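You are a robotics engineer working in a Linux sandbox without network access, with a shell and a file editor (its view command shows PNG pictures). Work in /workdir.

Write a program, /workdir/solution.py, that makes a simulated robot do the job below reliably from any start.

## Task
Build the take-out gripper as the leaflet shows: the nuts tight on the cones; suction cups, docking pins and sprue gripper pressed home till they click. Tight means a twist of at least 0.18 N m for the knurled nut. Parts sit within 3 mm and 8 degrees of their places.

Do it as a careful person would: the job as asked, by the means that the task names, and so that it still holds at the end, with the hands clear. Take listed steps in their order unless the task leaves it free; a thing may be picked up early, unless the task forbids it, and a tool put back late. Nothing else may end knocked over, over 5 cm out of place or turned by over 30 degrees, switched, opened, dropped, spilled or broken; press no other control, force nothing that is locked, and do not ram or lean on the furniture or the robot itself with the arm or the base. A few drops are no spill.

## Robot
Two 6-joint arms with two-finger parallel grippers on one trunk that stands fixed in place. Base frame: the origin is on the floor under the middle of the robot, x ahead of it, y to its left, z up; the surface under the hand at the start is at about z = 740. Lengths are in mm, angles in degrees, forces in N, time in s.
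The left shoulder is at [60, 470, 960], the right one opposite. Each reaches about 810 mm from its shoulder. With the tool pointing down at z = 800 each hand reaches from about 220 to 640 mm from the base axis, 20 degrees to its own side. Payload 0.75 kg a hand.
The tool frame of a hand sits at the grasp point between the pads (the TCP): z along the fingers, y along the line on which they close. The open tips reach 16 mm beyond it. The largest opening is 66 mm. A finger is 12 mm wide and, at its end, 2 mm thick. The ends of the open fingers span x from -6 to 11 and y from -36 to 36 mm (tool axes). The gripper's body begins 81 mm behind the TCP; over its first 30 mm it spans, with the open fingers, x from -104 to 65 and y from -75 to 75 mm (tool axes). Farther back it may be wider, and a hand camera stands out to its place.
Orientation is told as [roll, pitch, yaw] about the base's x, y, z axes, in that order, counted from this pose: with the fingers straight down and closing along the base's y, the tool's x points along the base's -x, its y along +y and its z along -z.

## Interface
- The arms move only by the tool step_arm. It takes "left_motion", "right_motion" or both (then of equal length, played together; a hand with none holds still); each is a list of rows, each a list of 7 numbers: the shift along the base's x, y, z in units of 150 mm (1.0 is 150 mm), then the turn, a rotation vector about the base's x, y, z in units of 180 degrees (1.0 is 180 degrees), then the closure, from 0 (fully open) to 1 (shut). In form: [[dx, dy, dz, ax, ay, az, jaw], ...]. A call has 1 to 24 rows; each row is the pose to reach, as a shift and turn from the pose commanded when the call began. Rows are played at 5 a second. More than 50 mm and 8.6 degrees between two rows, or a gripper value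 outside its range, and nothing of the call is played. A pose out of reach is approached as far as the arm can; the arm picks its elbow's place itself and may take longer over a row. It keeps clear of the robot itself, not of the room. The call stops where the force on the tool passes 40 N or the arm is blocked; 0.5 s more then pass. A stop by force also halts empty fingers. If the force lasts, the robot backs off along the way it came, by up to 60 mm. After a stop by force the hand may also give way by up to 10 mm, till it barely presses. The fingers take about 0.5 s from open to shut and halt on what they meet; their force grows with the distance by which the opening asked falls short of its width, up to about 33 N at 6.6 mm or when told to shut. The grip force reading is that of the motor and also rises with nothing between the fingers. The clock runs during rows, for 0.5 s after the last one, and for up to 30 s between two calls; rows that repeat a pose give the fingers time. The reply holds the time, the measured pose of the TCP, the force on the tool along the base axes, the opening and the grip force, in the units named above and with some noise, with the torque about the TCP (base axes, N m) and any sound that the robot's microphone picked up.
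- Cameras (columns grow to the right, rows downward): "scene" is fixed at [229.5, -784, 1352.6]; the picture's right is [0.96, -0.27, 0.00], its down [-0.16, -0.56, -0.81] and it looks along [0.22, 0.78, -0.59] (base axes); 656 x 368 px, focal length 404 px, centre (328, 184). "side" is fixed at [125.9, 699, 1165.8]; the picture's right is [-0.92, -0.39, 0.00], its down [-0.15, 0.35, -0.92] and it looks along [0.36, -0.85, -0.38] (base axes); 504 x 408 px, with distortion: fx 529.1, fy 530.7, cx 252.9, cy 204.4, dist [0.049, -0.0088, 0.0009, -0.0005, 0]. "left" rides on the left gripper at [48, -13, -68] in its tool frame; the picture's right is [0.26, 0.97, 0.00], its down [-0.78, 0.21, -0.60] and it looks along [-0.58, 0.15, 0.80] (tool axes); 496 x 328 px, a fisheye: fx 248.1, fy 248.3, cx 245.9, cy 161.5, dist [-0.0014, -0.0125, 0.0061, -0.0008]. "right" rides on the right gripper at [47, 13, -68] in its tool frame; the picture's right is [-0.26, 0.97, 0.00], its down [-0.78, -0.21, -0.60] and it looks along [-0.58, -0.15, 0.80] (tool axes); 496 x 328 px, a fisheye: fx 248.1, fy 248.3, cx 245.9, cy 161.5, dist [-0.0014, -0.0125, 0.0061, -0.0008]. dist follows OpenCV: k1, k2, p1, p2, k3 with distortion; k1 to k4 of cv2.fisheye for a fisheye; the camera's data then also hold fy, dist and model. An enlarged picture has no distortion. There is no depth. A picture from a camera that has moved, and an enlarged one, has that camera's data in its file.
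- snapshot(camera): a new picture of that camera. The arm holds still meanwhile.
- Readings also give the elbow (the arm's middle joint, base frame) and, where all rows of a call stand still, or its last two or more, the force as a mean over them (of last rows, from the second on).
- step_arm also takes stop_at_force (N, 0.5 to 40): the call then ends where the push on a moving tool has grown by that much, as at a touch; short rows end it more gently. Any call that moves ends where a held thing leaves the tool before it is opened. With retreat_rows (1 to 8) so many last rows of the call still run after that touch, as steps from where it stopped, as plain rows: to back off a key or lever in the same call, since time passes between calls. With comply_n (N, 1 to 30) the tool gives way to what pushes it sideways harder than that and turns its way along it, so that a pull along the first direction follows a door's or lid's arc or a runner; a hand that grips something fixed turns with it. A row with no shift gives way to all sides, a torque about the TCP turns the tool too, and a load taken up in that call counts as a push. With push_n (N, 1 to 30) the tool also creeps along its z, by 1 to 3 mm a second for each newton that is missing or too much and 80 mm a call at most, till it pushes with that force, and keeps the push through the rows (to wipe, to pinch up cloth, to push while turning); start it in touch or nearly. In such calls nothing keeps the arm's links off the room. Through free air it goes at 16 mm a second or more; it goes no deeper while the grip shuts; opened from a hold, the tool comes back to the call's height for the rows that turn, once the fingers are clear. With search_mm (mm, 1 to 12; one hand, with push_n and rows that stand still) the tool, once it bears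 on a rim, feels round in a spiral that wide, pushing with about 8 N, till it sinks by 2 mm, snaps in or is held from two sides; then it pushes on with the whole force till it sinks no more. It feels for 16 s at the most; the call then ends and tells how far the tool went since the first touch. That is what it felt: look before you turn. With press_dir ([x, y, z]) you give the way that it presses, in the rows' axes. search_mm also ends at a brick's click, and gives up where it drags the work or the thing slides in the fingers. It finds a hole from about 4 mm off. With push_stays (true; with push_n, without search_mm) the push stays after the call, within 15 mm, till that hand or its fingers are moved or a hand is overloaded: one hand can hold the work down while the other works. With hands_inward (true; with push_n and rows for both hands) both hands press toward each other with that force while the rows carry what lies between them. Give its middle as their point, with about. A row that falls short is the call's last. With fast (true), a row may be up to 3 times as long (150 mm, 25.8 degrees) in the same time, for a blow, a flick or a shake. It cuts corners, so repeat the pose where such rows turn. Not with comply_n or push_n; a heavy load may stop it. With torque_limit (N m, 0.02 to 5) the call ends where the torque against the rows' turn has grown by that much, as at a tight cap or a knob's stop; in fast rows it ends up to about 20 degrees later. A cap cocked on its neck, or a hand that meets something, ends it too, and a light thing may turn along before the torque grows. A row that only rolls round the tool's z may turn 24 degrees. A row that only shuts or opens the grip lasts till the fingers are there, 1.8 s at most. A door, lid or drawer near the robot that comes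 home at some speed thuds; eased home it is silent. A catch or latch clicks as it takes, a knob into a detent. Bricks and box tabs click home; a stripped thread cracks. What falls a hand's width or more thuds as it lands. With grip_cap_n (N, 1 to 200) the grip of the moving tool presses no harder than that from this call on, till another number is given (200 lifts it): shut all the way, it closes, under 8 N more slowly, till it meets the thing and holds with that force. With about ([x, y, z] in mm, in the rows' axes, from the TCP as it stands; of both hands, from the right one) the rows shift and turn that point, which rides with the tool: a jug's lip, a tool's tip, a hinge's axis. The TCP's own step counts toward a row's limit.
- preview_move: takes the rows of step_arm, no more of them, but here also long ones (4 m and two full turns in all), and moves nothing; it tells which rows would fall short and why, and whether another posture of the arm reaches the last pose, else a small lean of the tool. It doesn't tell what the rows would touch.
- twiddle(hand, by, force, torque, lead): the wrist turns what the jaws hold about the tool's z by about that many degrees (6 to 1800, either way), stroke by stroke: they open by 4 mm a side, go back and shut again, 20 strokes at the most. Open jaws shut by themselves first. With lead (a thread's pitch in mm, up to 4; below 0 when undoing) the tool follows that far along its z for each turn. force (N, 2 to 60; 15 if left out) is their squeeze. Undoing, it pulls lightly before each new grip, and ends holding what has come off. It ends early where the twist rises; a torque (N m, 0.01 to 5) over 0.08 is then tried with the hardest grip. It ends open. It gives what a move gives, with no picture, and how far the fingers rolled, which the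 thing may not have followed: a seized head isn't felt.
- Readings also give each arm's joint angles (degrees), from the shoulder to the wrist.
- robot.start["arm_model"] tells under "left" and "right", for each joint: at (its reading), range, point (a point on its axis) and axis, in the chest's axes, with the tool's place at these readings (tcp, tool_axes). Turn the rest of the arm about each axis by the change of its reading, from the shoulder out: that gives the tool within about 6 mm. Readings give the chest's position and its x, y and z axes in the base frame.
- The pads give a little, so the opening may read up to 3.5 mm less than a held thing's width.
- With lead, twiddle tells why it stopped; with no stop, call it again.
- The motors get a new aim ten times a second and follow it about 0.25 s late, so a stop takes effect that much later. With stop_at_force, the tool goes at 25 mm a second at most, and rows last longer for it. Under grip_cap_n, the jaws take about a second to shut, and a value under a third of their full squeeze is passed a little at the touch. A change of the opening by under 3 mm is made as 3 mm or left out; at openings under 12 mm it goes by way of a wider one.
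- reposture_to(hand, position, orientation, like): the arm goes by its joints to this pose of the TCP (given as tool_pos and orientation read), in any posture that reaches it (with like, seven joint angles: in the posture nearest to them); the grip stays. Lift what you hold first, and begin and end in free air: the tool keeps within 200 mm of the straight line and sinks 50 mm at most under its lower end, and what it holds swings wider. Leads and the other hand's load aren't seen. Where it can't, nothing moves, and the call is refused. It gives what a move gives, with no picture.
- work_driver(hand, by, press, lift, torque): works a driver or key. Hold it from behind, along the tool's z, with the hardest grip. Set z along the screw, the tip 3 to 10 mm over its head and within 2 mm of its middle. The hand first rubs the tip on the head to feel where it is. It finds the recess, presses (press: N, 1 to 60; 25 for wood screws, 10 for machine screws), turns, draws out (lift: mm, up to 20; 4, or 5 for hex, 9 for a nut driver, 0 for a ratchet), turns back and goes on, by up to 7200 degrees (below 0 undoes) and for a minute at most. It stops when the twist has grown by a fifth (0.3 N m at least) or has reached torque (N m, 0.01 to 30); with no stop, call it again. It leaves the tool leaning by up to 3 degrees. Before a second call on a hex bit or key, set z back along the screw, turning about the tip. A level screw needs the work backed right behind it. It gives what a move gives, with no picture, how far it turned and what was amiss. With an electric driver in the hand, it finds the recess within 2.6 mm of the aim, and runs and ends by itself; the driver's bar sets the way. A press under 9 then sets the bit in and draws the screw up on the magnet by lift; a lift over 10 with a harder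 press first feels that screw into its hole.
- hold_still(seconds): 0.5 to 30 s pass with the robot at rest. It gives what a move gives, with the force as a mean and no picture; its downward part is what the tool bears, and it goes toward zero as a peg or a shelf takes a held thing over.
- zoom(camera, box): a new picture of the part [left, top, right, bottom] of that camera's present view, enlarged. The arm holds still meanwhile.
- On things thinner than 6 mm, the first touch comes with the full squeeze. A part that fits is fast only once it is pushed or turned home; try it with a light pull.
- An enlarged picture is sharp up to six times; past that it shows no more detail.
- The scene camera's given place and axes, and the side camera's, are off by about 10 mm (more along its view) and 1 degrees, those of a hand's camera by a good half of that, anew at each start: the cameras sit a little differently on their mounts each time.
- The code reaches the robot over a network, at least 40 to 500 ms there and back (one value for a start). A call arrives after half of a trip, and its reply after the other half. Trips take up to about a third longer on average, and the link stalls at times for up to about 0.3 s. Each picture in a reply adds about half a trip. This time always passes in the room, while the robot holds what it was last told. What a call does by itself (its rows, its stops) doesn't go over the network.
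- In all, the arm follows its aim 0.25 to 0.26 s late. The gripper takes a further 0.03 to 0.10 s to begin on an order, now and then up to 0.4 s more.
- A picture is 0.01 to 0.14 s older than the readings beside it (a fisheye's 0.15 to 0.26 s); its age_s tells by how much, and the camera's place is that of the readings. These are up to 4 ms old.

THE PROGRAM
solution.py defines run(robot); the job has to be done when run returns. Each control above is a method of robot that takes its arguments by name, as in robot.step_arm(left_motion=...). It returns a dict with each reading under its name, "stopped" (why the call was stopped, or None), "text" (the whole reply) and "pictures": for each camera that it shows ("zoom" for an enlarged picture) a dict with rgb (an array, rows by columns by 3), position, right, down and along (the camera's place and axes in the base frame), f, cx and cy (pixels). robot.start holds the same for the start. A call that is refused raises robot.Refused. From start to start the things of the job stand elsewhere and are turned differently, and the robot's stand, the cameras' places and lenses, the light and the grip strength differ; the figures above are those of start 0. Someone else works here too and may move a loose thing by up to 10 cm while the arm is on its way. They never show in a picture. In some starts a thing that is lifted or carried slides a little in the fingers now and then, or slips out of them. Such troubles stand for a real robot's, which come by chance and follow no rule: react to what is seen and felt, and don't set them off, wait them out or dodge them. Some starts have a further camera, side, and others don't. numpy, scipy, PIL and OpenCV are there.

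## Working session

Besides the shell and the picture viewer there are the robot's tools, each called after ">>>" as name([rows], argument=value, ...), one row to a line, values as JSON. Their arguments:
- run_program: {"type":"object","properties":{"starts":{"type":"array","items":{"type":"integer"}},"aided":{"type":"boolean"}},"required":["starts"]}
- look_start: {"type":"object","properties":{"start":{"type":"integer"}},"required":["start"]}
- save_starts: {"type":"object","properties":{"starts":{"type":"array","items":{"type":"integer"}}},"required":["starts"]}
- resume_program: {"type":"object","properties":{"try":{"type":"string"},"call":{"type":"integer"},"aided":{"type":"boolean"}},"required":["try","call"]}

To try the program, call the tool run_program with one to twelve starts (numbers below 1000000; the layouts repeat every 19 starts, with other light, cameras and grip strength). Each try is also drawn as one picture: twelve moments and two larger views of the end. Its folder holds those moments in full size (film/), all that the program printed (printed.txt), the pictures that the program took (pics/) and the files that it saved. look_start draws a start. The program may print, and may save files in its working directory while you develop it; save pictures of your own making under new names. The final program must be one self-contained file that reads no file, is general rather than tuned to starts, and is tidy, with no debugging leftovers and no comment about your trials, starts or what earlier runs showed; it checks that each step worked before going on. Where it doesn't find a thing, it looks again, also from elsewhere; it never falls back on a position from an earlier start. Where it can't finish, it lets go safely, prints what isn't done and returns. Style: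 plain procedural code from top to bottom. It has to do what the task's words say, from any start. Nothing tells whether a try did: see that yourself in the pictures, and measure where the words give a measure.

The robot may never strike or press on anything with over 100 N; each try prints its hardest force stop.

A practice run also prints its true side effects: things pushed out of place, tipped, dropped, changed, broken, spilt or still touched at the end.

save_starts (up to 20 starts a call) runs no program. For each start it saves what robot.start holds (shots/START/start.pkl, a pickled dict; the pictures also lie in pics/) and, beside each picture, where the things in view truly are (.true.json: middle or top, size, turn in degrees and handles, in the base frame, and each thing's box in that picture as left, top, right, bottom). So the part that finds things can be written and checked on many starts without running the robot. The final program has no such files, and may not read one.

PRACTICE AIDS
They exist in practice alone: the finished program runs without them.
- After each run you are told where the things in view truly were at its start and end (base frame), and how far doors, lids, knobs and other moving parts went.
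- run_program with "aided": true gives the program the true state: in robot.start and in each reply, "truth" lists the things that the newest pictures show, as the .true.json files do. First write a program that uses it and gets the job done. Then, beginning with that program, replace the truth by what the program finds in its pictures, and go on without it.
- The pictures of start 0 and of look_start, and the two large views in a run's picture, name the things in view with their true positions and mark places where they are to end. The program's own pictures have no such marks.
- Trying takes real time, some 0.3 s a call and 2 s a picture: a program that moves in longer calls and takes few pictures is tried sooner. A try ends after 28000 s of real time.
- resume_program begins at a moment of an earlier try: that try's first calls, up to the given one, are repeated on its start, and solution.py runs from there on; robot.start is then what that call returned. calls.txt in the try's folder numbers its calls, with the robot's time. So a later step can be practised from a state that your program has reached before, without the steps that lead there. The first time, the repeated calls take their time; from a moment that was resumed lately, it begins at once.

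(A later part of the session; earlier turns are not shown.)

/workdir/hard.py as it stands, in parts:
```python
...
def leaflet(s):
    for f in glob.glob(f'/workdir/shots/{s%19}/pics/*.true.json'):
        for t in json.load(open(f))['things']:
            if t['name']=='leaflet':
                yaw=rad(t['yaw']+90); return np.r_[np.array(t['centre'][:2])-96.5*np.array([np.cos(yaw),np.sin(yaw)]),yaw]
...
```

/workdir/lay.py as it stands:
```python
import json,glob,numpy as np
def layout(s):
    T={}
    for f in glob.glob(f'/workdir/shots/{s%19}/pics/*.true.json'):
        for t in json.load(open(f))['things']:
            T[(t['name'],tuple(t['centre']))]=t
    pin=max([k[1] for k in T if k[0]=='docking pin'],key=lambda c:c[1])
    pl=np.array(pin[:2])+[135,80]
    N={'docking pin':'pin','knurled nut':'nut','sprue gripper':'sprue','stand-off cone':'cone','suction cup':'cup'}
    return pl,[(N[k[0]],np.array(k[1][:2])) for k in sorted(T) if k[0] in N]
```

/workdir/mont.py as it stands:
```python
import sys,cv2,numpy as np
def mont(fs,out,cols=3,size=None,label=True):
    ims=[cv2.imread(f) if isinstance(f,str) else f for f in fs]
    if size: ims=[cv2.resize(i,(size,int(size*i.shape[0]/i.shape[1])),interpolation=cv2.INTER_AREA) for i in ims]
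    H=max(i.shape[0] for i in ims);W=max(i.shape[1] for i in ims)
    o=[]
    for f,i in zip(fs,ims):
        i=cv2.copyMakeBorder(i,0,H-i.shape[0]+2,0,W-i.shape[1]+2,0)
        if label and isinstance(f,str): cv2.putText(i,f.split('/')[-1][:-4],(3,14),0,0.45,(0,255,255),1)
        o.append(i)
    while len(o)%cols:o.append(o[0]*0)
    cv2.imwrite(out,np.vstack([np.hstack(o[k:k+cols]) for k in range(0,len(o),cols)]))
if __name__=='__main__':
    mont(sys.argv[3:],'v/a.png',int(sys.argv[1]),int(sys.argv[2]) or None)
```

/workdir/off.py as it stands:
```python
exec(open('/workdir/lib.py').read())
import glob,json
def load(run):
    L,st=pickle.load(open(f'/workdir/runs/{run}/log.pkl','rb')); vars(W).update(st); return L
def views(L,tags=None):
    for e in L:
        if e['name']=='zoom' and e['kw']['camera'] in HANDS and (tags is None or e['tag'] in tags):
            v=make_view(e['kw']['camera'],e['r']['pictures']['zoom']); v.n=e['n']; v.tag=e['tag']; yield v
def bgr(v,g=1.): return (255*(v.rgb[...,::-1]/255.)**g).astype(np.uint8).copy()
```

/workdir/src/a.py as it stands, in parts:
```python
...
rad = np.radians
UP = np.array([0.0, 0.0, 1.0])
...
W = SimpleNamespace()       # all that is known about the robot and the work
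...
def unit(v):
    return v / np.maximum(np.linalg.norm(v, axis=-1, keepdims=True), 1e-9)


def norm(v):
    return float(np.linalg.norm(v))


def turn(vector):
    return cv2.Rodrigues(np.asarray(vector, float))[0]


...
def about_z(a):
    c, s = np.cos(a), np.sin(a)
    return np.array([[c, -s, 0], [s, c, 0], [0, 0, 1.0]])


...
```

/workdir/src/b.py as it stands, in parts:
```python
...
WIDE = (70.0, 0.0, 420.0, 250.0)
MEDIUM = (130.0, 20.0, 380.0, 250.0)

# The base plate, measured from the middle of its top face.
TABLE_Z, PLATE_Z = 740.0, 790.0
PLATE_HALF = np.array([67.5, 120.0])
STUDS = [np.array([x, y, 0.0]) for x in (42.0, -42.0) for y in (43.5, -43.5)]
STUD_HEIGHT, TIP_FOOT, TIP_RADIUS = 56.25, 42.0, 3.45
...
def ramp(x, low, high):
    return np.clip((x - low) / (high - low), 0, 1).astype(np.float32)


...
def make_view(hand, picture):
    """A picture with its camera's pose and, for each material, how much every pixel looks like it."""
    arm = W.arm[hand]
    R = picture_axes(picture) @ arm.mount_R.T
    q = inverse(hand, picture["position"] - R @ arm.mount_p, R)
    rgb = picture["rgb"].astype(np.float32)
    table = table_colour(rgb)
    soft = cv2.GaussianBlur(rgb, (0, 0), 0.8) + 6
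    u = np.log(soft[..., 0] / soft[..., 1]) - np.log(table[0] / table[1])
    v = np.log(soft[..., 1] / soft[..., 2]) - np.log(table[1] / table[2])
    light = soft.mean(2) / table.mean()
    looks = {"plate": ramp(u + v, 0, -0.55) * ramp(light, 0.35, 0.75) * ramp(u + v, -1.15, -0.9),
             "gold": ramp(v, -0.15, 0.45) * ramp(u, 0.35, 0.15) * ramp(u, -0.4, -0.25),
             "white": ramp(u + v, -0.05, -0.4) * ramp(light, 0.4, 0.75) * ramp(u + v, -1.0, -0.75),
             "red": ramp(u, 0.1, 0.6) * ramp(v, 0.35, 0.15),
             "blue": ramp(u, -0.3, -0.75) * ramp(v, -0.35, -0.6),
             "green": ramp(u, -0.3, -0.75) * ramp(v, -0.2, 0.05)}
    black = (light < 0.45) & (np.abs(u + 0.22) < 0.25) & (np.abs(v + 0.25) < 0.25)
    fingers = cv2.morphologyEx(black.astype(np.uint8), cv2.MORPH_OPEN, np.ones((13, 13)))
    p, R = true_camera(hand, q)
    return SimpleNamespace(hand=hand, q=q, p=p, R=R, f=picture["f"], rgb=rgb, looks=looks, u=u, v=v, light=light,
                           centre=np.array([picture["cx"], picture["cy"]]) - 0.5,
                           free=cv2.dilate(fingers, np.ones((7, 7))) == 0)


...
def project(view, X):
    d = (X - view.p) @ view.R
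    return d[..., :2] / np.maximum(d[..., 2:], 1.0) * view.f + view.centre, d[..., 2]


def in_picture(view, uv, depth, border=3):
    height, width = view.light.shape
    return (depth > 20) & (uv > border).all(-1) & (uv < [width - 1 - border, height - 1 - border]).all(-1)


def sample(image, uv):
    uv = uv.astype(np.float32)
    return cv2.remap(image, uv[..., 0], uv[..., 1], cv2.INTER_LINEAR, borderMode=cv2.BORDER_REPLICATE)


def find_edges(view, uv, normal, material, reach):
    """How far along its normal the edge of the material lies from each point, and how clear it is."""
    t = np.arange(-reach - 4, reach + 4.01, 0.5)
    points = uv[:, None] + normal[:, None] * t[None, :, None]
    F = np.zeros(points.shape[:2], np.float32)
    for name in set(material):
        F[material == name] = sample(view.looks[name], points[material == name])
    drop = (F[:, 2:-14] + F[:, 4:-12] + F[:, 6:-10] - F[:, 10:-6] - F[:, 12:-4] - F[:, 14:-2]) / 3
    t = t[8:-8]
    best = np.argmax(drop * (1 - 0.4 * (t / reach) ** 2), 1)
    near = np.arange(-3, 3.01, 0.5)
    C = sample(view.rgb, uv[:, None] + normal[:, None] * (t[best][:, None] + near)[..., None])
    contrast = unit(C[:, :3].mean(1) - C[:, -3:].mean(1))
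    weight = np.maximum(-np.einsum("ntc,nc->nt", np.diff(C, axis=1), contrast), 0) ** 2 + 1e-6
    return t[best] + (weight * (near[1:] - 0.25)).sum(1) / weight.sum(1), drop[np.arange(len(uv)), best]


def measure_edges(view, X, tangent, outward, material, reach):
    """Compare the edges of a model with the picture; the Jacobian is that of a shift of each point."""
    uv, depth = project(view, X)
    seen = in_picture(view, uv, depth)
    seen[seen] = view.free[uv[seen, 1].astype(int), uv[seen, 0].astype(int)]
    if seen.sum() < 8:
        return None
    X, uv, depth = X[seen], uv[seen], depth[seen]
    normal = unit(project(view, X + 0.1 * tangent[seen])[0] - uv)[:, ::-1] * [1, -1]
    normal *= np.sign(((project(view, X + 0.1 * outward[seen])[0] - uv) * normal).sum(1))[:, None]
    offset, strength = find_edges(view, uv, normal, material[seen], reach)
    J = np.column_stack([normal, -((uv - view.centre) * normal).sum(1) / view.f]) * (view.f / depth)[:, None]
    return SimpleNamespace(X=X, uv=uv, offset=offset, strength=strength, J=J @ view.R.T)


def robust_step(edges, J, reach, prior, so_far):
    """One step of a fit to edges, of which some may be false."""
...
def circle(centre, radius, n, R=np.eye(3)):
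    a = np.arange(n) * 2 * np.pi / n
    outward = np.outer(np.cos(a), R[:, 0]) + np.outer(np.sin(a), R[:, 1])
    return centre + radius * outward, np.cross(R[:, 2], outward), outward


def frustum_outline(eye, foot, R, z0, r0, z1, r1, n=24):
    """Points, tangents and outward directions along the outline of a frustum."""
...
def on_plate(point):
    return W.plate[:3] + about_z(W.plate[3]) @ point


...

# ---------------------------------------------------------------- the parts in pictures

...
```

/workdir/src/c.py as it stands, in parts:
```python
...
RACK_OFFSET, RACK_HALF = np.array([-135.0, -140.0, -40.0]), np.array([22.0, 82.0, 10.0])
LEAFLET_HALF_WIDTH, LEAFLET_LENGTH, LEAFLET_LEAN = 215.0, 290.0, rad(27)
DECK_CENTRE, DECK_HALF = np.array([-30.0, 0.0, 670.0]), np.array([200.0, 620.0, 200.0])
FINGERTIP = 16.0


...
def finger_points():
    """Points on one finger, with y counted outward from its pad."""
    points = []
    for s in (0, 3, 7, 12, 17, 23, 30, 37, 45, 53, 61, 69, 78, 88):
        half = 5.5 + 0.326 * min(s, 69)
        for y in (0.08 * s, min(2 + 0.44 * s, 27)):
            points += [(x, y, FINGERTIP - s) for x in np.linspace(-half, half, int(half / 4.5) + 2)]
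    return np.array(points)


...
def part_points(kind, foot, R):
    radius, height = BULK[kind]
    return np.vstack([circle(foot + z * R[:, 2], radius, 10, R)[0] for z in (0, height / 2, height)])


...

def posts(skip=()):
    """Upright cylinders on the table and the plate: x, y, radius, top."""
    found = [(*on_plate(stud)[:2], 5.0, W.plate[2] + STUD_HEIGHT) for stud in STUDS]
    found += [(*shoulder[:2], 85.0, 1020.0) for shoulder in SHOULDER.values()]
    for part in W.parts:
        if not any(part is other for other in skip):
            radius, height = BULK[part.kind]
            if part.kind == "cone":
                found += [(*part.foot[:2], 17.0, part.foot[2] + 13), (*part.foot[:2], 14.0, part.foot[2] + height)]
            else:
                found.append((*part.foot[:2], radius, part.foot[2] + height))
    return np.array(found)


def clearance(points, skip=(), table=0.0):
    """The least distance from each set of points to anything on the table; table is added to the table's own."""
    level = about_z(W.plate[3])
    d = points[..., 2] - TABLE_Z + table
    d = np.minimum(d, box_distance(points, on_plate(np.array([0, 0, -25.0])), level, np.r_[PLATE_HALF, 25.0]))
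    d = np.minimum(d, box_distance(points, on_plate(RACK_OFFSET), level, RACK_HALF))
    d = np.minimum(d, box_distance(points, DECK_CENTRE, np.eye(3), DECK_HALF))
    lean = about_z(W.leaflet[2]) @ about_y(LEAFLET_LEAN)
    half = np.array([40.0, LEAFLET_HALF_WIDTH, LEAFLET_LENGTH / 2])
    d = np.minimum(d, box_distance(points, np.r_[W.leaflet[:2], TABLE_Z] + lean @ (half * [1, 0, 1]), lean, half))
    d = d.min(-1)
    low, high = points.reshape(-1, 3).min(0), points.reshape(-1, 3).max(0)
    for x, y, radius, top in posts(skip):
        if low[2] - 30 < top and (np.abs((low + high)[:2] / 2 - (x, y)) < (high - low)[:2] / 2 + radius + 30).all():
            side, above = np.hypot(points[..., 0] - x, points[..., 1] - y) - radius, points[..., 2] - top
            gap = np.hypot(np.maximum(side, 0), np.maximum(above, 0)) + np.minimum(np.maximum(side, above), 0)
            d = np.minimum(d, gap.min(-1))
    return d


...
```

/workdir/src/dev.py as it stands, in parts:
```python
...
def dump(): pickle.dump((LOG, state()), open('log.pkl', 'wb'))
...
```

View /workdir/v/a.png

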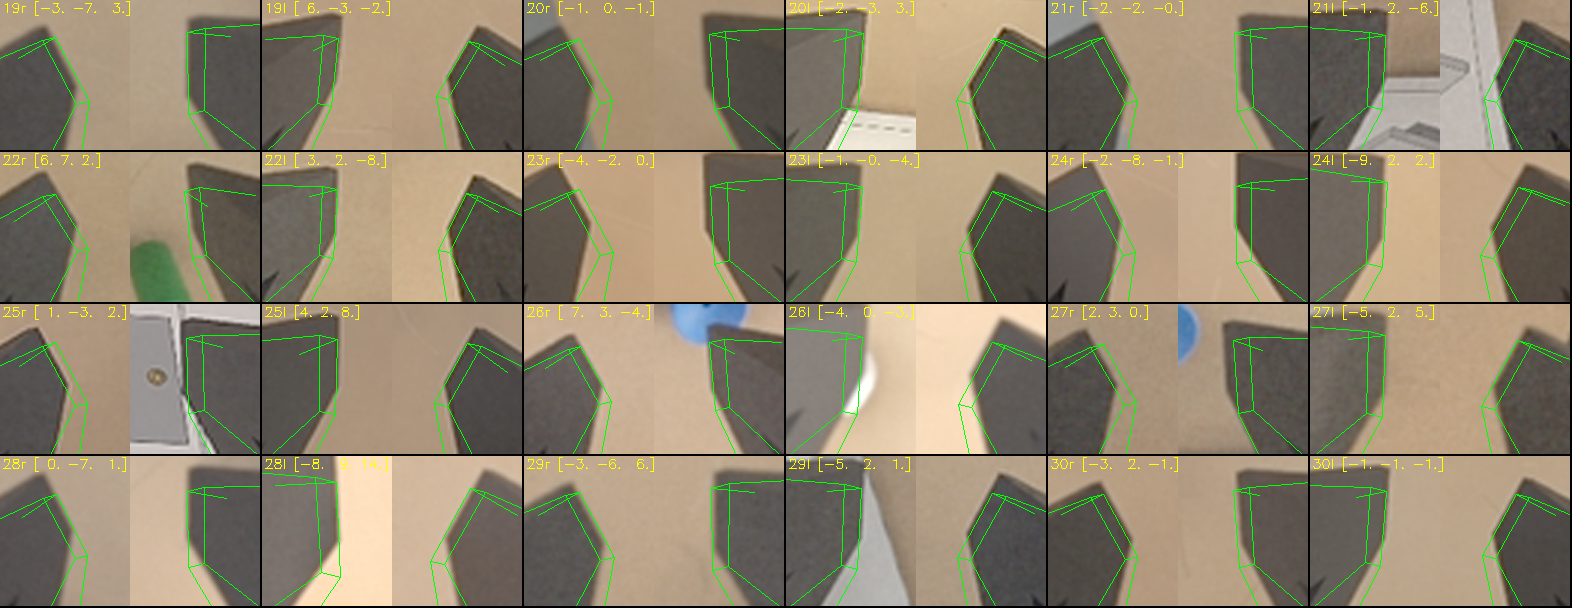

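```bash
cd /workdir; cp -r src old/src_v1; python3 - <<'E'
s=open('src/b.py').read()
i=s.index('# ---------------------------------------------------------------- the parts in pictures')
s=s[:i]
s=s.replace('''MEDIUM = (130.0, 20.0, 380.0, 250.0)
''','')
s=s.replace('''             "green": ramp(u, -0.3, -0.75) * ramp(v, -0.2, 0.05)}
''','''             "green": ramp(u, -0.3, -0.75) * ramp(v, -0.25, -0.05),
             "table": ramp(np.hypot(u, v), 0.3, 0.18),
             "any": np.full(u.shape, 0.6, np.float32)}
''')
s=s.replace('''def find_edges(view, uv, normal, material, reach):
    """How far along its normal the edge of the material lies from each point, and how clear it is."""
    t = np.arange(-reach - 4, reach + 4.01, 0.5)
''','''def step_down(F):
    return (F[:, 2:-14] + F[:, 4:-12] + F[:, 6:-10] - F[:, 10:-6] - F[:, 12:-4] - F[:, 14:-2]) / 3


def find_edges(view, uv, normal, material, reach, fringe):
    """How far along its normal the edge of the material lies from each point, and how clear it is.

    A shiny part mirrors its surroundings in a fringe of so many pixels; there any sharp edge counts.
    """
    t = np.arange(-reach - 4 - fringe, reach + 4.01, 0.5)
''')
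s=s.replace('''    drop = (F[:, 2:-14] + F[:, 4:-12] + F[:, 6:-10] - F[:, 10:-6] - F[:, 12:-4] - F[:, 14:-2]) / 3
    t = t[8:-8]
''','''    drop, t = step_down(F), t[8:-8]
    if fringe:
        colour = np.log(sample(view.rgb, points) + 12)
        sharp = np.linalg.norm(colour[:, 5:-11] + colour[:, 7:-9] - colour[:, 9:-7] - colour[:, 11:-5], axis=2)
        behind = np.max([np.roll(F, k, 1) for k in range(2 * fringe + 1)], 0)[:, 6:-10]
        drop = 0.4 * np.maximum(drop, 0) + 0.6 * np.tanh(sharp / 0.5) * behind * (1 - 0.6 * F[:, 14:-2])
        drop, t = drop[:, 2 * fringe:], t[2 * fringe:]
''')
s=s.replace("def measure_edges(view, X, tangent, outward, material, reach):","def measure_edges(view, X, tangent, outward, material, reach, fringe=0):")
s=s.replace("find_edges(view, uv, normal, material[seen], reach)","find_edges(view, uv, normal, material[seen], reach, fringe)")
open('src/b.py','w').write(s)
s=open('src/c.py').read()
s=s.replace("FINGERTIP = 16.0\n","FINGERTIP = np.array([2.6, 0.0, 16.0])\n")
s=s.replace("points += [(x, y, FINGERTIP - s) for x","points += [FINGERTIP + (x, y, -s) for x")
a=s.index("    lean = about_z(W.leaflet[2])"); b=s.index("    d = d.min(-1)")
s=s[:a]+"    d = np.minimum(d, leaflet_distance(points))\n"+s[b:]
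s=s.replace('''def posts(skip''','''def leaflet_distance(points):
    x, y, z = np.moveaxis((points - [*W.leaflet[:2], TABLE_Z]) @ about_z(W.leaflet[2]), -1, 0)
    in_front = z * np.sin(LEAFLET_LEAN) - x * np.cos(LEAFLET_LEAN)
    return np.max([in_front, np.abs(y) - LEAFLET_HALF_WIDTH, x - LEAFLET_DEPTH, z - LEAFLET_HEIGHT], 0) - 3


def posts(skip''')
s=s.replace("LEAFLET_HALF_WIDTH, LEAFLET_LENGTH, LEAFLET_LEAN = 215.0, 290.0, rad(27)","LEAFLET_HALF_WIDTH, LEAFLET_DEPTH, LEAFLET_HEIGHT, LEAFLET_LEAN = 210.0, 193.0, 265.0, rad(27)")
open('src/c.py','w').write(s)
E
cat > src/b2.py <<'E'
# ---------------------------------------------------------------- the parts in pictures

# Outlines as (height, radius) from the foot up.
SHAPES = {"cone": [(0, 17), (10, 17), (22, 12)],
          "nut": [(0, 13), (14, 13)],
          "cup": [(0, 9), (13, 9), (13.01, 13), (17.5, 7.5), (26, 14)],
          "sprue": [(12, 11), (58, 11)],
          "pin": [(13, 8), (73, 8), (83, 4)]}
MATERIAL = {"cone": "white", "nut": "red", "cup": "blue", "sprue": "green", "pin": "gold"}
CONE_BORE = 5.3
LEVEL = np.eye(3)
FIXED = 1e-4
RACK_FLOOR = 745.0


def middle_of(kind):
    return np.array([0, 0, (SHAPES[kind][0][0] + SHAPES[kind][-1][0]) / 2])


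def part_outline(kind, eye, foot, R):
    shape = SHAPES[kind]
    pieces = [frustum_outline(eye, foot, R, *a, *b, 48) for a, b in zip(shape, shape[1:]) if b[0] - a[0] > 0.1]
    X, tangent, outward = [np.vstack(x) for x in zip(*pieces)]
    beside = (X + 0.4 * outward - foot) @ R
    ray = beside[:, None] + unit((X - eye) @ R)[:, None] * np.arange(-40, 40.1, 0.7)[None, :, None]
    radius = np.interp(ray[..., 2], *zip(*shape), left=0, right=0)
    clear = (np.hypot(ray[..., 0], ray[..., 1]) >= radius).all(1)
    return X[clear], tangent[clear], outward[clear], np.array([MATERIAL[kind]] * clear.sum())


def fit_part(view, kind, foot, R, frame, spread, reach):
    """Fit a part's pose to its outline; spread tells how far it may shift and turn along the frame's axes."""
    x, prior = np.zeros(6), np.diag(np.asarray(spread, float) ** -2)
    middle = middle_of(kind)
    fit = SimpleNamespace(kind=kind, foot=foot, R=R)
    scale = view.f / norm(foot + R @ middle - view.p)
    for reach in np.geomspace(max(reach * scale, 4), 2.5, 6):
        outline = part_outline(kind, view.p, fit.foot, fit.R)
        edges = measure_edges(view, *outline, reach, int(3 * scale) + 1)
        if edges is None:
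            return None
        lever = edges.X - fit.foot - fit.R @ middle
        x += robust_step(edges, np.hstack([edges.J @ frame, np.cross(lever, edges.J) @ frame]), reach, prior, x)
        fit.R = turn(frame @ x[3:]) @ R
        fit.foot = foot + R @ middle + frame @ x[:3] - fit.R @ middle
    fit.edges, fit.share, fit.scale = edges, edges.good.sum() / len(outline[0]), scale
    return fit


def paint_hull(view, mask, points):
    uv, depth = project(view, points)
    if depth.min() > 5:
        cv2.fillConvexPoly(mask, cv2.convexHull((uv * 8).round().clip(-1e5, 1e5).astype(np.int32)), 1, shift=3)


def silhouette(view, kind, foot, R):
    mask = np.zeros(view.light.shape, np.uint8)
    rings = [circle(foot + z * R[:, 2], r, 16, R)[0] for z, r in SHAPES[kind]]
    for a, b in zip(rings, rings[1:]):
        paint_hull(view, mask, np.vstack([a, b]))
    return mask


def behind_plate(view):
    """The pixels in which the plate or what stands on it hides the table."""
    mask = np.zeros(view.light.shape, np.uint8)
    for x in np.linspace(-1, 1, 5)[:-1]:
        for y in np.linspace(-1, 1, 7)[:-1]:
            paint_hull(view, mask, np.array([on_plate(np.r_[(PLATE_HALF + 1.5) * (x + dx, y + dy), z])
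                                             for dx in (0, 1 / 2) for dy in (0, 1 / 3) for z in (0, -13)]))
    for stud in STUDS:
        paint_hull(view, mask, np.vstack([circle(on_plate(stud + z * UP), 6.5, 8)[0] for z in (0, STUD_HEIGHT)]))
    for part in W.parts:
        if part.place is not None:
            mask |= cv2.dilate(silhouette(view, part.kind, part.foot, part.R), np.ones((7, 7)))
    return mask > 0


def likeness(view, kind, foot, R):
    """The share of a part that could be seen, how much of that has its colour, and the same for a rim round it."""
    mask = silhouette(view, kind, foot, R)
    width = 2 * int(2.5 * view.f / norm(foot - view.p)) + 5
    rim = (cv2.dilate(mask, np.ones((width, width))) > cv2.dilate(mask, np.ones((3, 3)))) & view.free
    inside = (mask > 0) & view.free
    uv, depth = project(view, part_points(kind, foot, R))
    if inside.sum() < 15 or rim.sum() < 15:
        return SimpleNamespace(seen=0.0, inside=0.0, rim=0.0, table=0.0)
    colour = view.looks[MATERIAL[kind]]
    return SimpleNamespace(seen=inside.sum() / mask.sum() * in_picture(view, uv, depth).mean(),
                           inside=colour[inside].mean(), rim=colour[rim].mean(), table=view.looks["table"][rim].mean())


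def table_view(view, kind):
    """The view without the pixels in which a part of this kind on the table can't be made out."""
    if kind == "sprue":
        return view
    if not hasattr(view, "hidden"):
        view.hidden = behind_plate(view)
    return SimpleNamespace(**dict(vars(view), free=view.free & ~view.hidden))


def blobs(view, kind, floor):
    """Where a part's middle would be, at its height over the floor, for each patch of its colour."""
    mask = ((view.looks[MATERIAL[kind]] > 0.5) & view.free).astype(np.uint8)
    count, _, stats, centres = cv2.connectedComponentsWithStats(cv2.morphologyEx(mask, cv2.MORPH_OPEN, np.ones((3, 3))))
    for area, centre in zip(stats[1:, cv2.CC_STAT_AREA], centres[1:]):
        ray = view.R @ np.r_[(centre - view.centre) / view.f, 1.0]
        if ray[2] < -0.4 * norm(ray):
            depth = (floor + middle_of(kind)[2] - view.p[2]) / ray[2]
            point = view.p + depth * ray
            if 100 < area * (depth / view.f) ** 2 / norm(ray) < 2600 and 180 < point[0] < 800 and abs(point[1]) < 620:
                yield point


def standing_part(view, kind, foot, reach):
    """The fit of a part that stands upright near this point of the table or the rack, if there is one."""
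    view = table_view(view, kind)
    fit = fit_part(view, kind, foot, LEVEL, LEVEL, [reach, reach, 0.3, FIXED, FIXED, FIXED], reach)
    if fit is None:
        return None
    fit.like = likeness(view, kind, fit.foot, LEVEL)
    return fit
E
cat > lib.py <<'E'
import sys,os;sys.path.insert(0,'/workdir')
for _p in ('a','b','b2','c','d','e','f','dev'):
    _f=f'/workdir/src/{_p}.py'
    if os.path.exists(_f): exec(compile(open(_f).read(),_f,'exec'))
from lay import layout
from mont import mont
E
cat > t2.py <<'E'
exec(open('/workdir/off.py').read())
rows=[]
t0=time.time()
for s in range(19,31):
    L=load(f'010_start{s}'); pl,P=layout(s); W.parts=[]
    T=[(k,on_plate(np.r_[xy-pl,0])[:2]) for k,xy in P]
    for v in views(L):
        for kind in SHAPES:
            fl=RACK_FLOOR if kind=='pin' else TABLE_Z
            for pt in blobs(table_view(v,kind),kind,fl):
                f=standing_part(v,kind,np.r_[pt[:2],fl],12)
                if f is None: continue
                d,i=min((norm(xy-f.foot[:2]),i) for i,(k,xy) in enumerate(T) if k==kind)
                rows.append((s,v.n,kind,i,d,f.share,f.like.seen,f.like.inside,f.like.rim,f.like.table,f.scale,*f.foot[:2],*project(v,f.foot)[0]))
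print(time.time()-t0); pickle.dump(rows,open('det.pkl','wb'))
for kind in SHAPES:
    A=np.array([r[4:11] for r in rows if r[2]==kind]); g=A[:,0]<5; b=A[:,0]>10
    print(kind,g.sum(),(~g&~b).sum(),b.sum()); print(' good 2/10/50/90%',*np.percentile(A[g],[2,10,50,90],axis=0),sep='\n   ')
    if b.any(): print(' bad 50/90/100',*np.percentile(A[b],[50,90,100],axis=0),sep='\n   ')
E
python3 t2.py
```

```text
69.17751240730286
cone 417 10 409
 good 2/10/50/90%
   [0.56 0.23 0.14 0.67 0.   0.74 0.39]
   [0.85 0.34 0.33 0.82 0.01 0.92 0.47]
   [1.68 0.64 1.   0.93 0.11 1.   0.69]
   [3.09 0.91 1.   0.97 0.28 1.   0.89]
 bad 50/90/100
   [262.45   0.21   0.9    0.48   0.29   0.5    0.7 ]
   [398.22   0.39   1.     0.94   0.58   0.92   0.96]
   [798.06   1.     1.     1.     1.     1.     1.39]
nut 424 4 2
 good 2/10/50/90%
   [0.13 0.28 0.26 0.54 0.   0.82 0.43]
   [0.29 0.42 0.47 0.73 0.   0.99 0.49]
   [0.8  0.94 1.   0.9  0.   1.   0.69]
   [2.18 1.   1.   0.95 0.   1.   0.89]
 bad 50/90/100
   [17.61  0.33  0.62  0.54  0.06  0.84  0.46]
   [22.91  0.37  0.66  0.68  0.1   0.97  0.54]
   [24.24  0.38  0.67  0.71  0.1   1.    0.56]
cup 399 1 23
 good 2/10/50/90%
   [0.1  0.23 0.27 0.53 0.   0.57 0.37]
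   [0.29 0.38 0.46 0.64 0.   0.78 0.47]
   [0.85 0.85 1.   0.82 0.   0.92 0.69]
   [2.08 0.97 1.   0.93 0.   0.99 0.9 ]
 bad 50/90/100
   [245.06   0.26   0.76   0.51   0.01   0.2    0.58]
   [415.76   0.58   1.     0.8    0.14   0.97   0.77]
   [506.07   0.95   1.     1.     0.52   1.     0.98]
sprue 89 3 154
 good 2/10/50/90%
   [0.37 0.45 0.46 0.44 0.   0.55 0.41]
   [0.61 0.6  0.67 0.5  0.   0.67 0.47]
   [1.22 0.86 1.   0.67 0.   0.91 0.75]
   [2.49 0.94 1.   0.79 0.   1.   1.02]
 bad 50/90/100
   [341.46   0.14   0.93   0.49   0.31   0.17   0.8 ]
   [581.01   0.44   1.     0.62   0.49   0.59   0.94]
   [902.43   0.7    1.     0.9    0.7    1.     0.96]
pin 157 5 43
 good 2/10/50/90%
   [0.1  0.31 0.4  0.65 0.   0.   0.53]
   [0.19 0.44 0.52 0.69 0.   0.03 0.61]
   [0.52 0.84 0.95 0.8  0.08 0.4  0.79]
   [1.47 0.99 1.   0.86 0.16 0.61 1.16]
 bad 50/90/100
   [38.84  0.14  0.55  0.54  0.23  0.16  0.79]
   [259.25   0.34   0.81   0.82   0.55   0.52   1.22]
   [300.42   0.57   1.     1.     0.99   0.72   1.5 ]
```

```bash
cd /workdir && ls && wc -l src/*.py && cat src/a.py
```

```text
build.py
det.pkl
hard.py
hard2.py
hard3.py
lay.py
lib.py
mont.py
off.py
old
p0.py
pics
runs
shots
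solution.py
src
start0
t1.py
t2.py
v
  302 src/a.py
  279 src/b.py
  122 src/b2.py
  149 src/c.py
   43 src/dev.py
   20 src/x1.py
   35 src/x2.py
   34 src/x3.py
   84 src/xlib.py
 1068 total
"""Builds the take-out gripper: cones, knurled nuts, sprue gripper, suction cups, docking pins.

Lengths are in mm and angles in radians.  Poses are true poses in the base frame: the arms'
readings are corrected by a model that is fitted to pictures of the base plate as the work goes on.
"""
from types import SimpleNamespace

import cv2
import numpy as np
from scipy.spatial.transform import Rotation

rad = np.radians
UP = np.array([0.0, 0.0, 1.0])
HANDS = ("left", "right")

# The arms.
SHOULDER = {"left": np.array([60.0, 470.0, 960.0]), "right": np.array([60.0, -470.0, 960.0])}
UPPER_ARM, FOREARM, HAND_LENGTH, ELBOW_BEND = 305.94, 300.0, 199.7, np.arctan2(60, 300)
REACH = 594.0
JOINT_LOW = rad([-170, -95, 15, -150, 12, -168])
JOINT_HIGH = rad([170, 70, 170, 150, 118, 168])
PLAY = rad([0.25, 0.70, 0.48, 0.25, 0.22, 0.35])      # how far friction lets each joint trail its command
DEAD_BAND = rad([0.025, 0.025, 0.03, 0.08, 0.06, 0.15])
STIFFNESS = np.array([90.0, 260.0, 230.0, 25.0, 80.0, 10.0])      # N m per radian
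FULL_OPENING = 66.0

# Spread of the error model: joint offsets, sag, camera mount (shift, turn), shoulder shift.
ARM_SPREAD = np.r_[[rad(2.5)] * 6, [rad(0.1)] * 2, [6.0] * 3, [rad(0.7)] * 3, [3.0] * 3]

W = SimpleNamespace()       # all that is known about the robot and the work


class Trouble(Exception):
    """A step did not work."""


# ---------------------------------------------------------------- geometry

def unit(v):
    return v / np.maximum(np.linalg.norm(v, axis=-1, keepdims=True), 1e-9)


def norm(v):
    return float(np.linalg.norm(v))


def turn(vector):
    return cv2.Rodrigues(np.asarray(vector, float))[0]


def turn_vector(R):
    return Rotation.from_matrix(R).as_rotvec()


def about_z(a):
    c, s = np.cos(a), np.sin(a)
    return np.array([[c, -s, 0], [s, c, 0], [0, 0, 1.0]])


def about_y(a):
    c, s = np.cos(a), np.sin(a)
    return np.array([[c, 0, s], [0, 1.0, 0], [-s, 0, c]])


def wrap(a, period=2 * np.pi):
    return (a + period / 2) % period - period / 2


def bearing(hand, p):
    """Compass direction of a point as seen from a shoulder."""
    return np.arctan2(p[1] - SHOULDER[hand][1], p[0] - SHOULDER[hand][0])


def attitude(heading, tilt, flip=0):
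    """Tool axes with the fingers leaning by tilt toward heading and closing along a level line."""
    return about_z(heading) @ about_y(np.pi - tilt) @ about_z(np.pi * flip)


# ---------------------------------------------------------------- kinematics

def chain(hand, q):
    """Tool pose, and the axis and a point of every joint."""
    R1 = about_z(q[0])
    R3 = R1 @ about_y(q[1] + q[2])
    R4 = R3 @ about_z(q[3])
    R = R4 @ about_y(q[4]) @ about_z(q[5])
    shoulder = SHOULDER[hand]
    elbow = shoulder + UPPER_ARM * (R1 @ about_y(q[1] + ELBOW_BEND))[:, 2]
    wrist = elbow + FOREARM * R3[:, 2]
    axes = np.array([UP, R1[:, 1], R1[:, 1], R3[:, 2], R4[:, 1], R[:, 2]])
    return wrist + HAND_LENGTH * R[:, 2], R, axes, np.array([shoulder, shoulder, elbow, wrist, wrist, wrist])


def forward(hand, q):
    return chain(hand, q)[:2]


def inverse(hand, p, R):
    w = p - HAND_LENGTH * R[:, 2] - SHOULDER[hand]
    d = min(norm(w), UPPER_ARM + FOREARM - 1e-3)
    heading, slope = np.arctan2(w[1], w[0]), np.arctan2(np.hypot(w[0], w[1]), w[2])
    spare = UPPER_ARM ** 2 - FOREARM ** 2
    upper = slope - np.arccos(np.clip((d * d + spare) / (2 * UPPER_ARM * d), -1, 1))
    lower = slope + np.arccos(np.clip((d * d - spare) / (2 * FOREARM * d), -1, 1))
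    M = (about_z(heading) @ about_y(lower)).T @ R
    return np.array([heading, upper - ELBOW_BEND, lower - upper + ELBOW_BEND, np.arctan2(M[1, 2], M[0, 2]),
                     np.arccos(np.clip(M[2, 2], -1, 1)), np.arctan2(M[2, 1], -M[2, 0])])


def weight_torques(q):
    """Rough torque of the arm's own weight on shoulder and elbow, N m."""
    upper, lower = q[1] + ELBOW_BEND, q[1] + q[2]
    hand = np.sin(lower) * np.cos(q[4]) + np.cos(lower) * np.sin(q[4]) * np.cos(q[3])
    elbow = 4.3 * np.sin(lower) + 0.9 * hand
    return np.array([6.9 * np.sin(upper) + elbow, elbow])


def joint_errors(hand, q):
    model = W.arm[hand].model
    error = model[:6].copy()
    error[1:3] += model[6:8] * weight_torques(q)
    return error


def true_pose(hand, q=None):
    q = W.arm[hand].q if q is None else q
    p, R = forward(hand, q + joint_errors(hand, q))
    return p + W.arm[hand].model[14:17], R


def true_camera(hand, q):
    arm = W.arm[hand]
    p, R = true_pose(hand, q)
    return p + R @ (arm.mount_p + arm.model[8:11]), R @ turn(arm.model[11:14]) @ arm.mount_R


def joints_for(hand, p, R):
    """The readings at which the tool truly has this pose."""
    q = inverse(hand, p - W.arm[hand].model[14:17], R)
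    return q - joint_errors(hand, q)


def stretch(hand, p, R):
    return norm(p - HAND_LENGTH * R[:, 2] - SHOULDER[hand])


def reachable(hand, p, R):
    if stretch(hand, p, R) > REACH:
        return False
    q = joints_for(hand, p, R)
    return bool((q > JOINT_LOW).all() and (q < JOINT_HIGH).all())


# ---------------------------------------------------------------- moving

def read_pose(reply, hand):
    R = Rotation.from_euler("xyz", reply[hand + "_orientation"], degrees=True).as_matrix()
    return np.array(reply[hand + "_tool_pos"], float), R @ np.diag([-1.0, 1.0, -1.0])


def note_reply(reply):
    W.reply = reply
    for hand in HANDS:
        arm = W.arm[hand]
        arm.q = inverse(hand, *read_pose(reply, hand))
        arm.gap = reply[hand + "_finger_gap"]
        arm.force = np.array(reply.get(hand + "_mean force", reply[hand + "_contact_force"]), float)


def rows_along(hand, commands):
    """Poses along a line of joint commands, close enough together to be rows."""
    poses = []
    for q0, q1 in zip(commands, commands[1:]):
        for n in range(1, 200):
            part = [forward(hand, q0 + (q1 - q0) * k / n) for k in range(n + 1)]
            if all(norm(a[0] - b[0]) < 46 and np.trace(a[1] @ b[1].T) > 1 + 2 * np.cos(rad(8.3))
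                   for a, b in zip(part, part[1:])):
                break
        poses += part[1:]
    return poses


def play_poses(hand, poses, origin, **options):
    arm = W.arm[hand]
    rows = [[float(x) for x in (*((p - origin[0]) / 150), *(turn_vector(R @ origin[1].T) / np.pi), arm.jaw)]
            for p, R in poses]
    note_reply(W.robot.step_arm(**{hand + "_motion": rows}, **options))
    return W.reply


def learn_friction(arm, before, way):
    """Each joint rests at its command less a bias and, against the way it came, its play; track both."""
    swept = np.abs(arm.q - before)
    arm.doubt[:, 0, 0] += (0.015 * swept[:3].sum() + rad(0.03)) ** 2
    arm.doubt[:, 1, 1] += rad(0.015) ** 2
    lag = arm.command - arm.q
    for j in range(6):
        h = np.array([1.0, way[j]])
        surprise = lag[j] - h @ arm.friction[j]
        if way[j] and (swept[j] > rad(0.1) or surprise * way[j] > rad(0.15)):
            noise = rad(0.2 if swept[j] > rad(4) else 0.09) ** 2
            gain = arm.doubt[j] @ h / (h @ arm.doubt[j] @ h + noise)
            arm.friction[j] += gain * surprise
            arm.doubt[j] -= np.outer(gain, h @ arm.doubt[j])
    arm.friction[:, 1] = np.clip(arm.friction[:, 1], 0.4 * PLAY, 2 * PLAY)


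def resync(arm):
    """After a stop the commanded pose is the measured one."""
    arm.command, arm.push = arm.q.copy(), 0.0
    arm.doubt[:, 0, 0] += rad(0.2) ** 2


def give_under_push(hand, q):
    """How far the joints give for each newton with which the tool pushes straight down."""
    p, _, axes, pivots = chain(hand, q)
    return -np.cross(axes, p - pivots)[:, 2] / 1000 / STIFFNESS


def drive(hand, path, rest=0, free=True, push=0.0, **options):
    """Take the joints' readings along a path, leading each joint by its friction and by a downward push."""
    arm = W.arm[hand]
    before, q, way, commands = arm.q, arm.q, np.zeros(6), [arm.command]
    plain = arm.command - arm.push * give_under_push(hand, arm.q)
    for target, force in zip(path, np.linspace(arm.push, push, len(path) + 1)[1:]):
        moving = np.abs(target - q) > DEAD_BAND
        way, q = np.where(moving, np.sign(target - q), way), np.where(moving, target, q)
        plain = np.where(moving, q + arm.friction[:, 0] + way * arm.friction[:, 1], plain)
        commands.append(plain + force * give_under_push(hand, q))
    poses = rows_along(hand, commands)
    poses += poses[-1:] * rest
    origin = forward(hand, arm.command)
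    for first in range(0, len(poses), 24):
        reply = play_poses(hand, poses[first:first + 24], origin, **options)
        if reply["stopped"] or "out of reach" in reply["text"]:
            resync(arm)
            return reply
        origin = poses[first:first + 24][-1]
    arm.command, arm.push = commands[-1], push
    if free:
        learn_friction(arm, before, way)
    return reply


def straight(hand, p, R, step=25.0):
    """Joint readings along the straight line from where the tool is to a pose."""
    p0, R0 = true_pose(hand)
    swing = turn_vector(R @ R0.T)
    n = int(max(norm(p - p0) / step, norm(swing) / rad(6))) + 1
    return [joints_for(hand, p0 + (p - p0) * k / n, turn(swing * k / n) @ R0) for k in range(1, n + 1)]


def glide(hand, p, R, step=25.0, **options):
    return drive(hand, straight(hand, p, R, step), **options)


def settle(hand, p, R, tolerance=0.5, tries=4):
    """Correct the tool's pose till it is within the tolerance."""
    for _ in range(tries):
        here, axes = true_pose(hand)
        if norm(here - p) < tolerance and norm(turn_vector(axes @ R.T)) < rad(0.8):
            break
        drive(hand, [joints_for(hand, p, R)], rest=1)


def aim(hand, p, R, point, tolerance=0.45, tries=5):
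    """Bring a point of the tool over its place by small turns of the wrist, whose play matters least."""
    for _ in range(tries):
        q = W.arm[hand].q.copy()
        here, axes = true_pose(hand)
        miss = (p + R @ point - here - axes @ point)[:2]
        if norm(miss) < tolerance:
            return
        _, _, joints, pivots = chain(hand, q)
        J = np.cross(joints, here + axes @ point - pivots)[:, :2].T
        step = np.linalg.solve(J[:, 3:5].T @ J[:, 3:5] + 100 * np.eye(2), J[:, 3:5].T @ miss)
        q[3:5] += step
        if norm(turn_vector(true_pose(hand, q)[1] @ R.T)[:2]) > rad(1.2):
            q = joints_for(hand, p, R)
        drive(hand, [q], rest=1)


def set_opening(hand, opening, rows=2, **options):
    arm = W.arm[hand]
    arm.jaw = float(np.clip(1 - opening / FULL_OPENING, 0, 1))
    pose = forward(hand, arm.command)
    return play_poses(hand, [pose] * rows, pose, **options)


def begin(robot):
    W.robot, W.arm, W.sightings, W.parts = robot, {}, [], []
    for hand in HANDS:
        p, R = read_pose(robot.start, hand)
        picture = robot.start["pictures"][hand]
        lens = SimpleNamespace(f=picture["f"], centre=np.array([picture["cx"], picture["cy"]]),
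                               size=np.array(picture["rgb"].shape[1::-1]))
        W.arm[hand] = SimpleNamespace(lens=lens, model=np.zeros(len(ARM_SPREAD)), jaw=0.0, push=0.0, command=inverse(hand, p, R), held=None,
                                      friction=np.column_stack([0 * PLAY, PLAY]),
                                      doubt=np.array([np.diag([rad(0.5), 0.25 * play]) ** 2 for play in PLAY]),
                                      mount_p=R.T @ (picture["position"] - p), mount_R=R.T @ picture_axes(picture))
    note_reply(robot.start)
```

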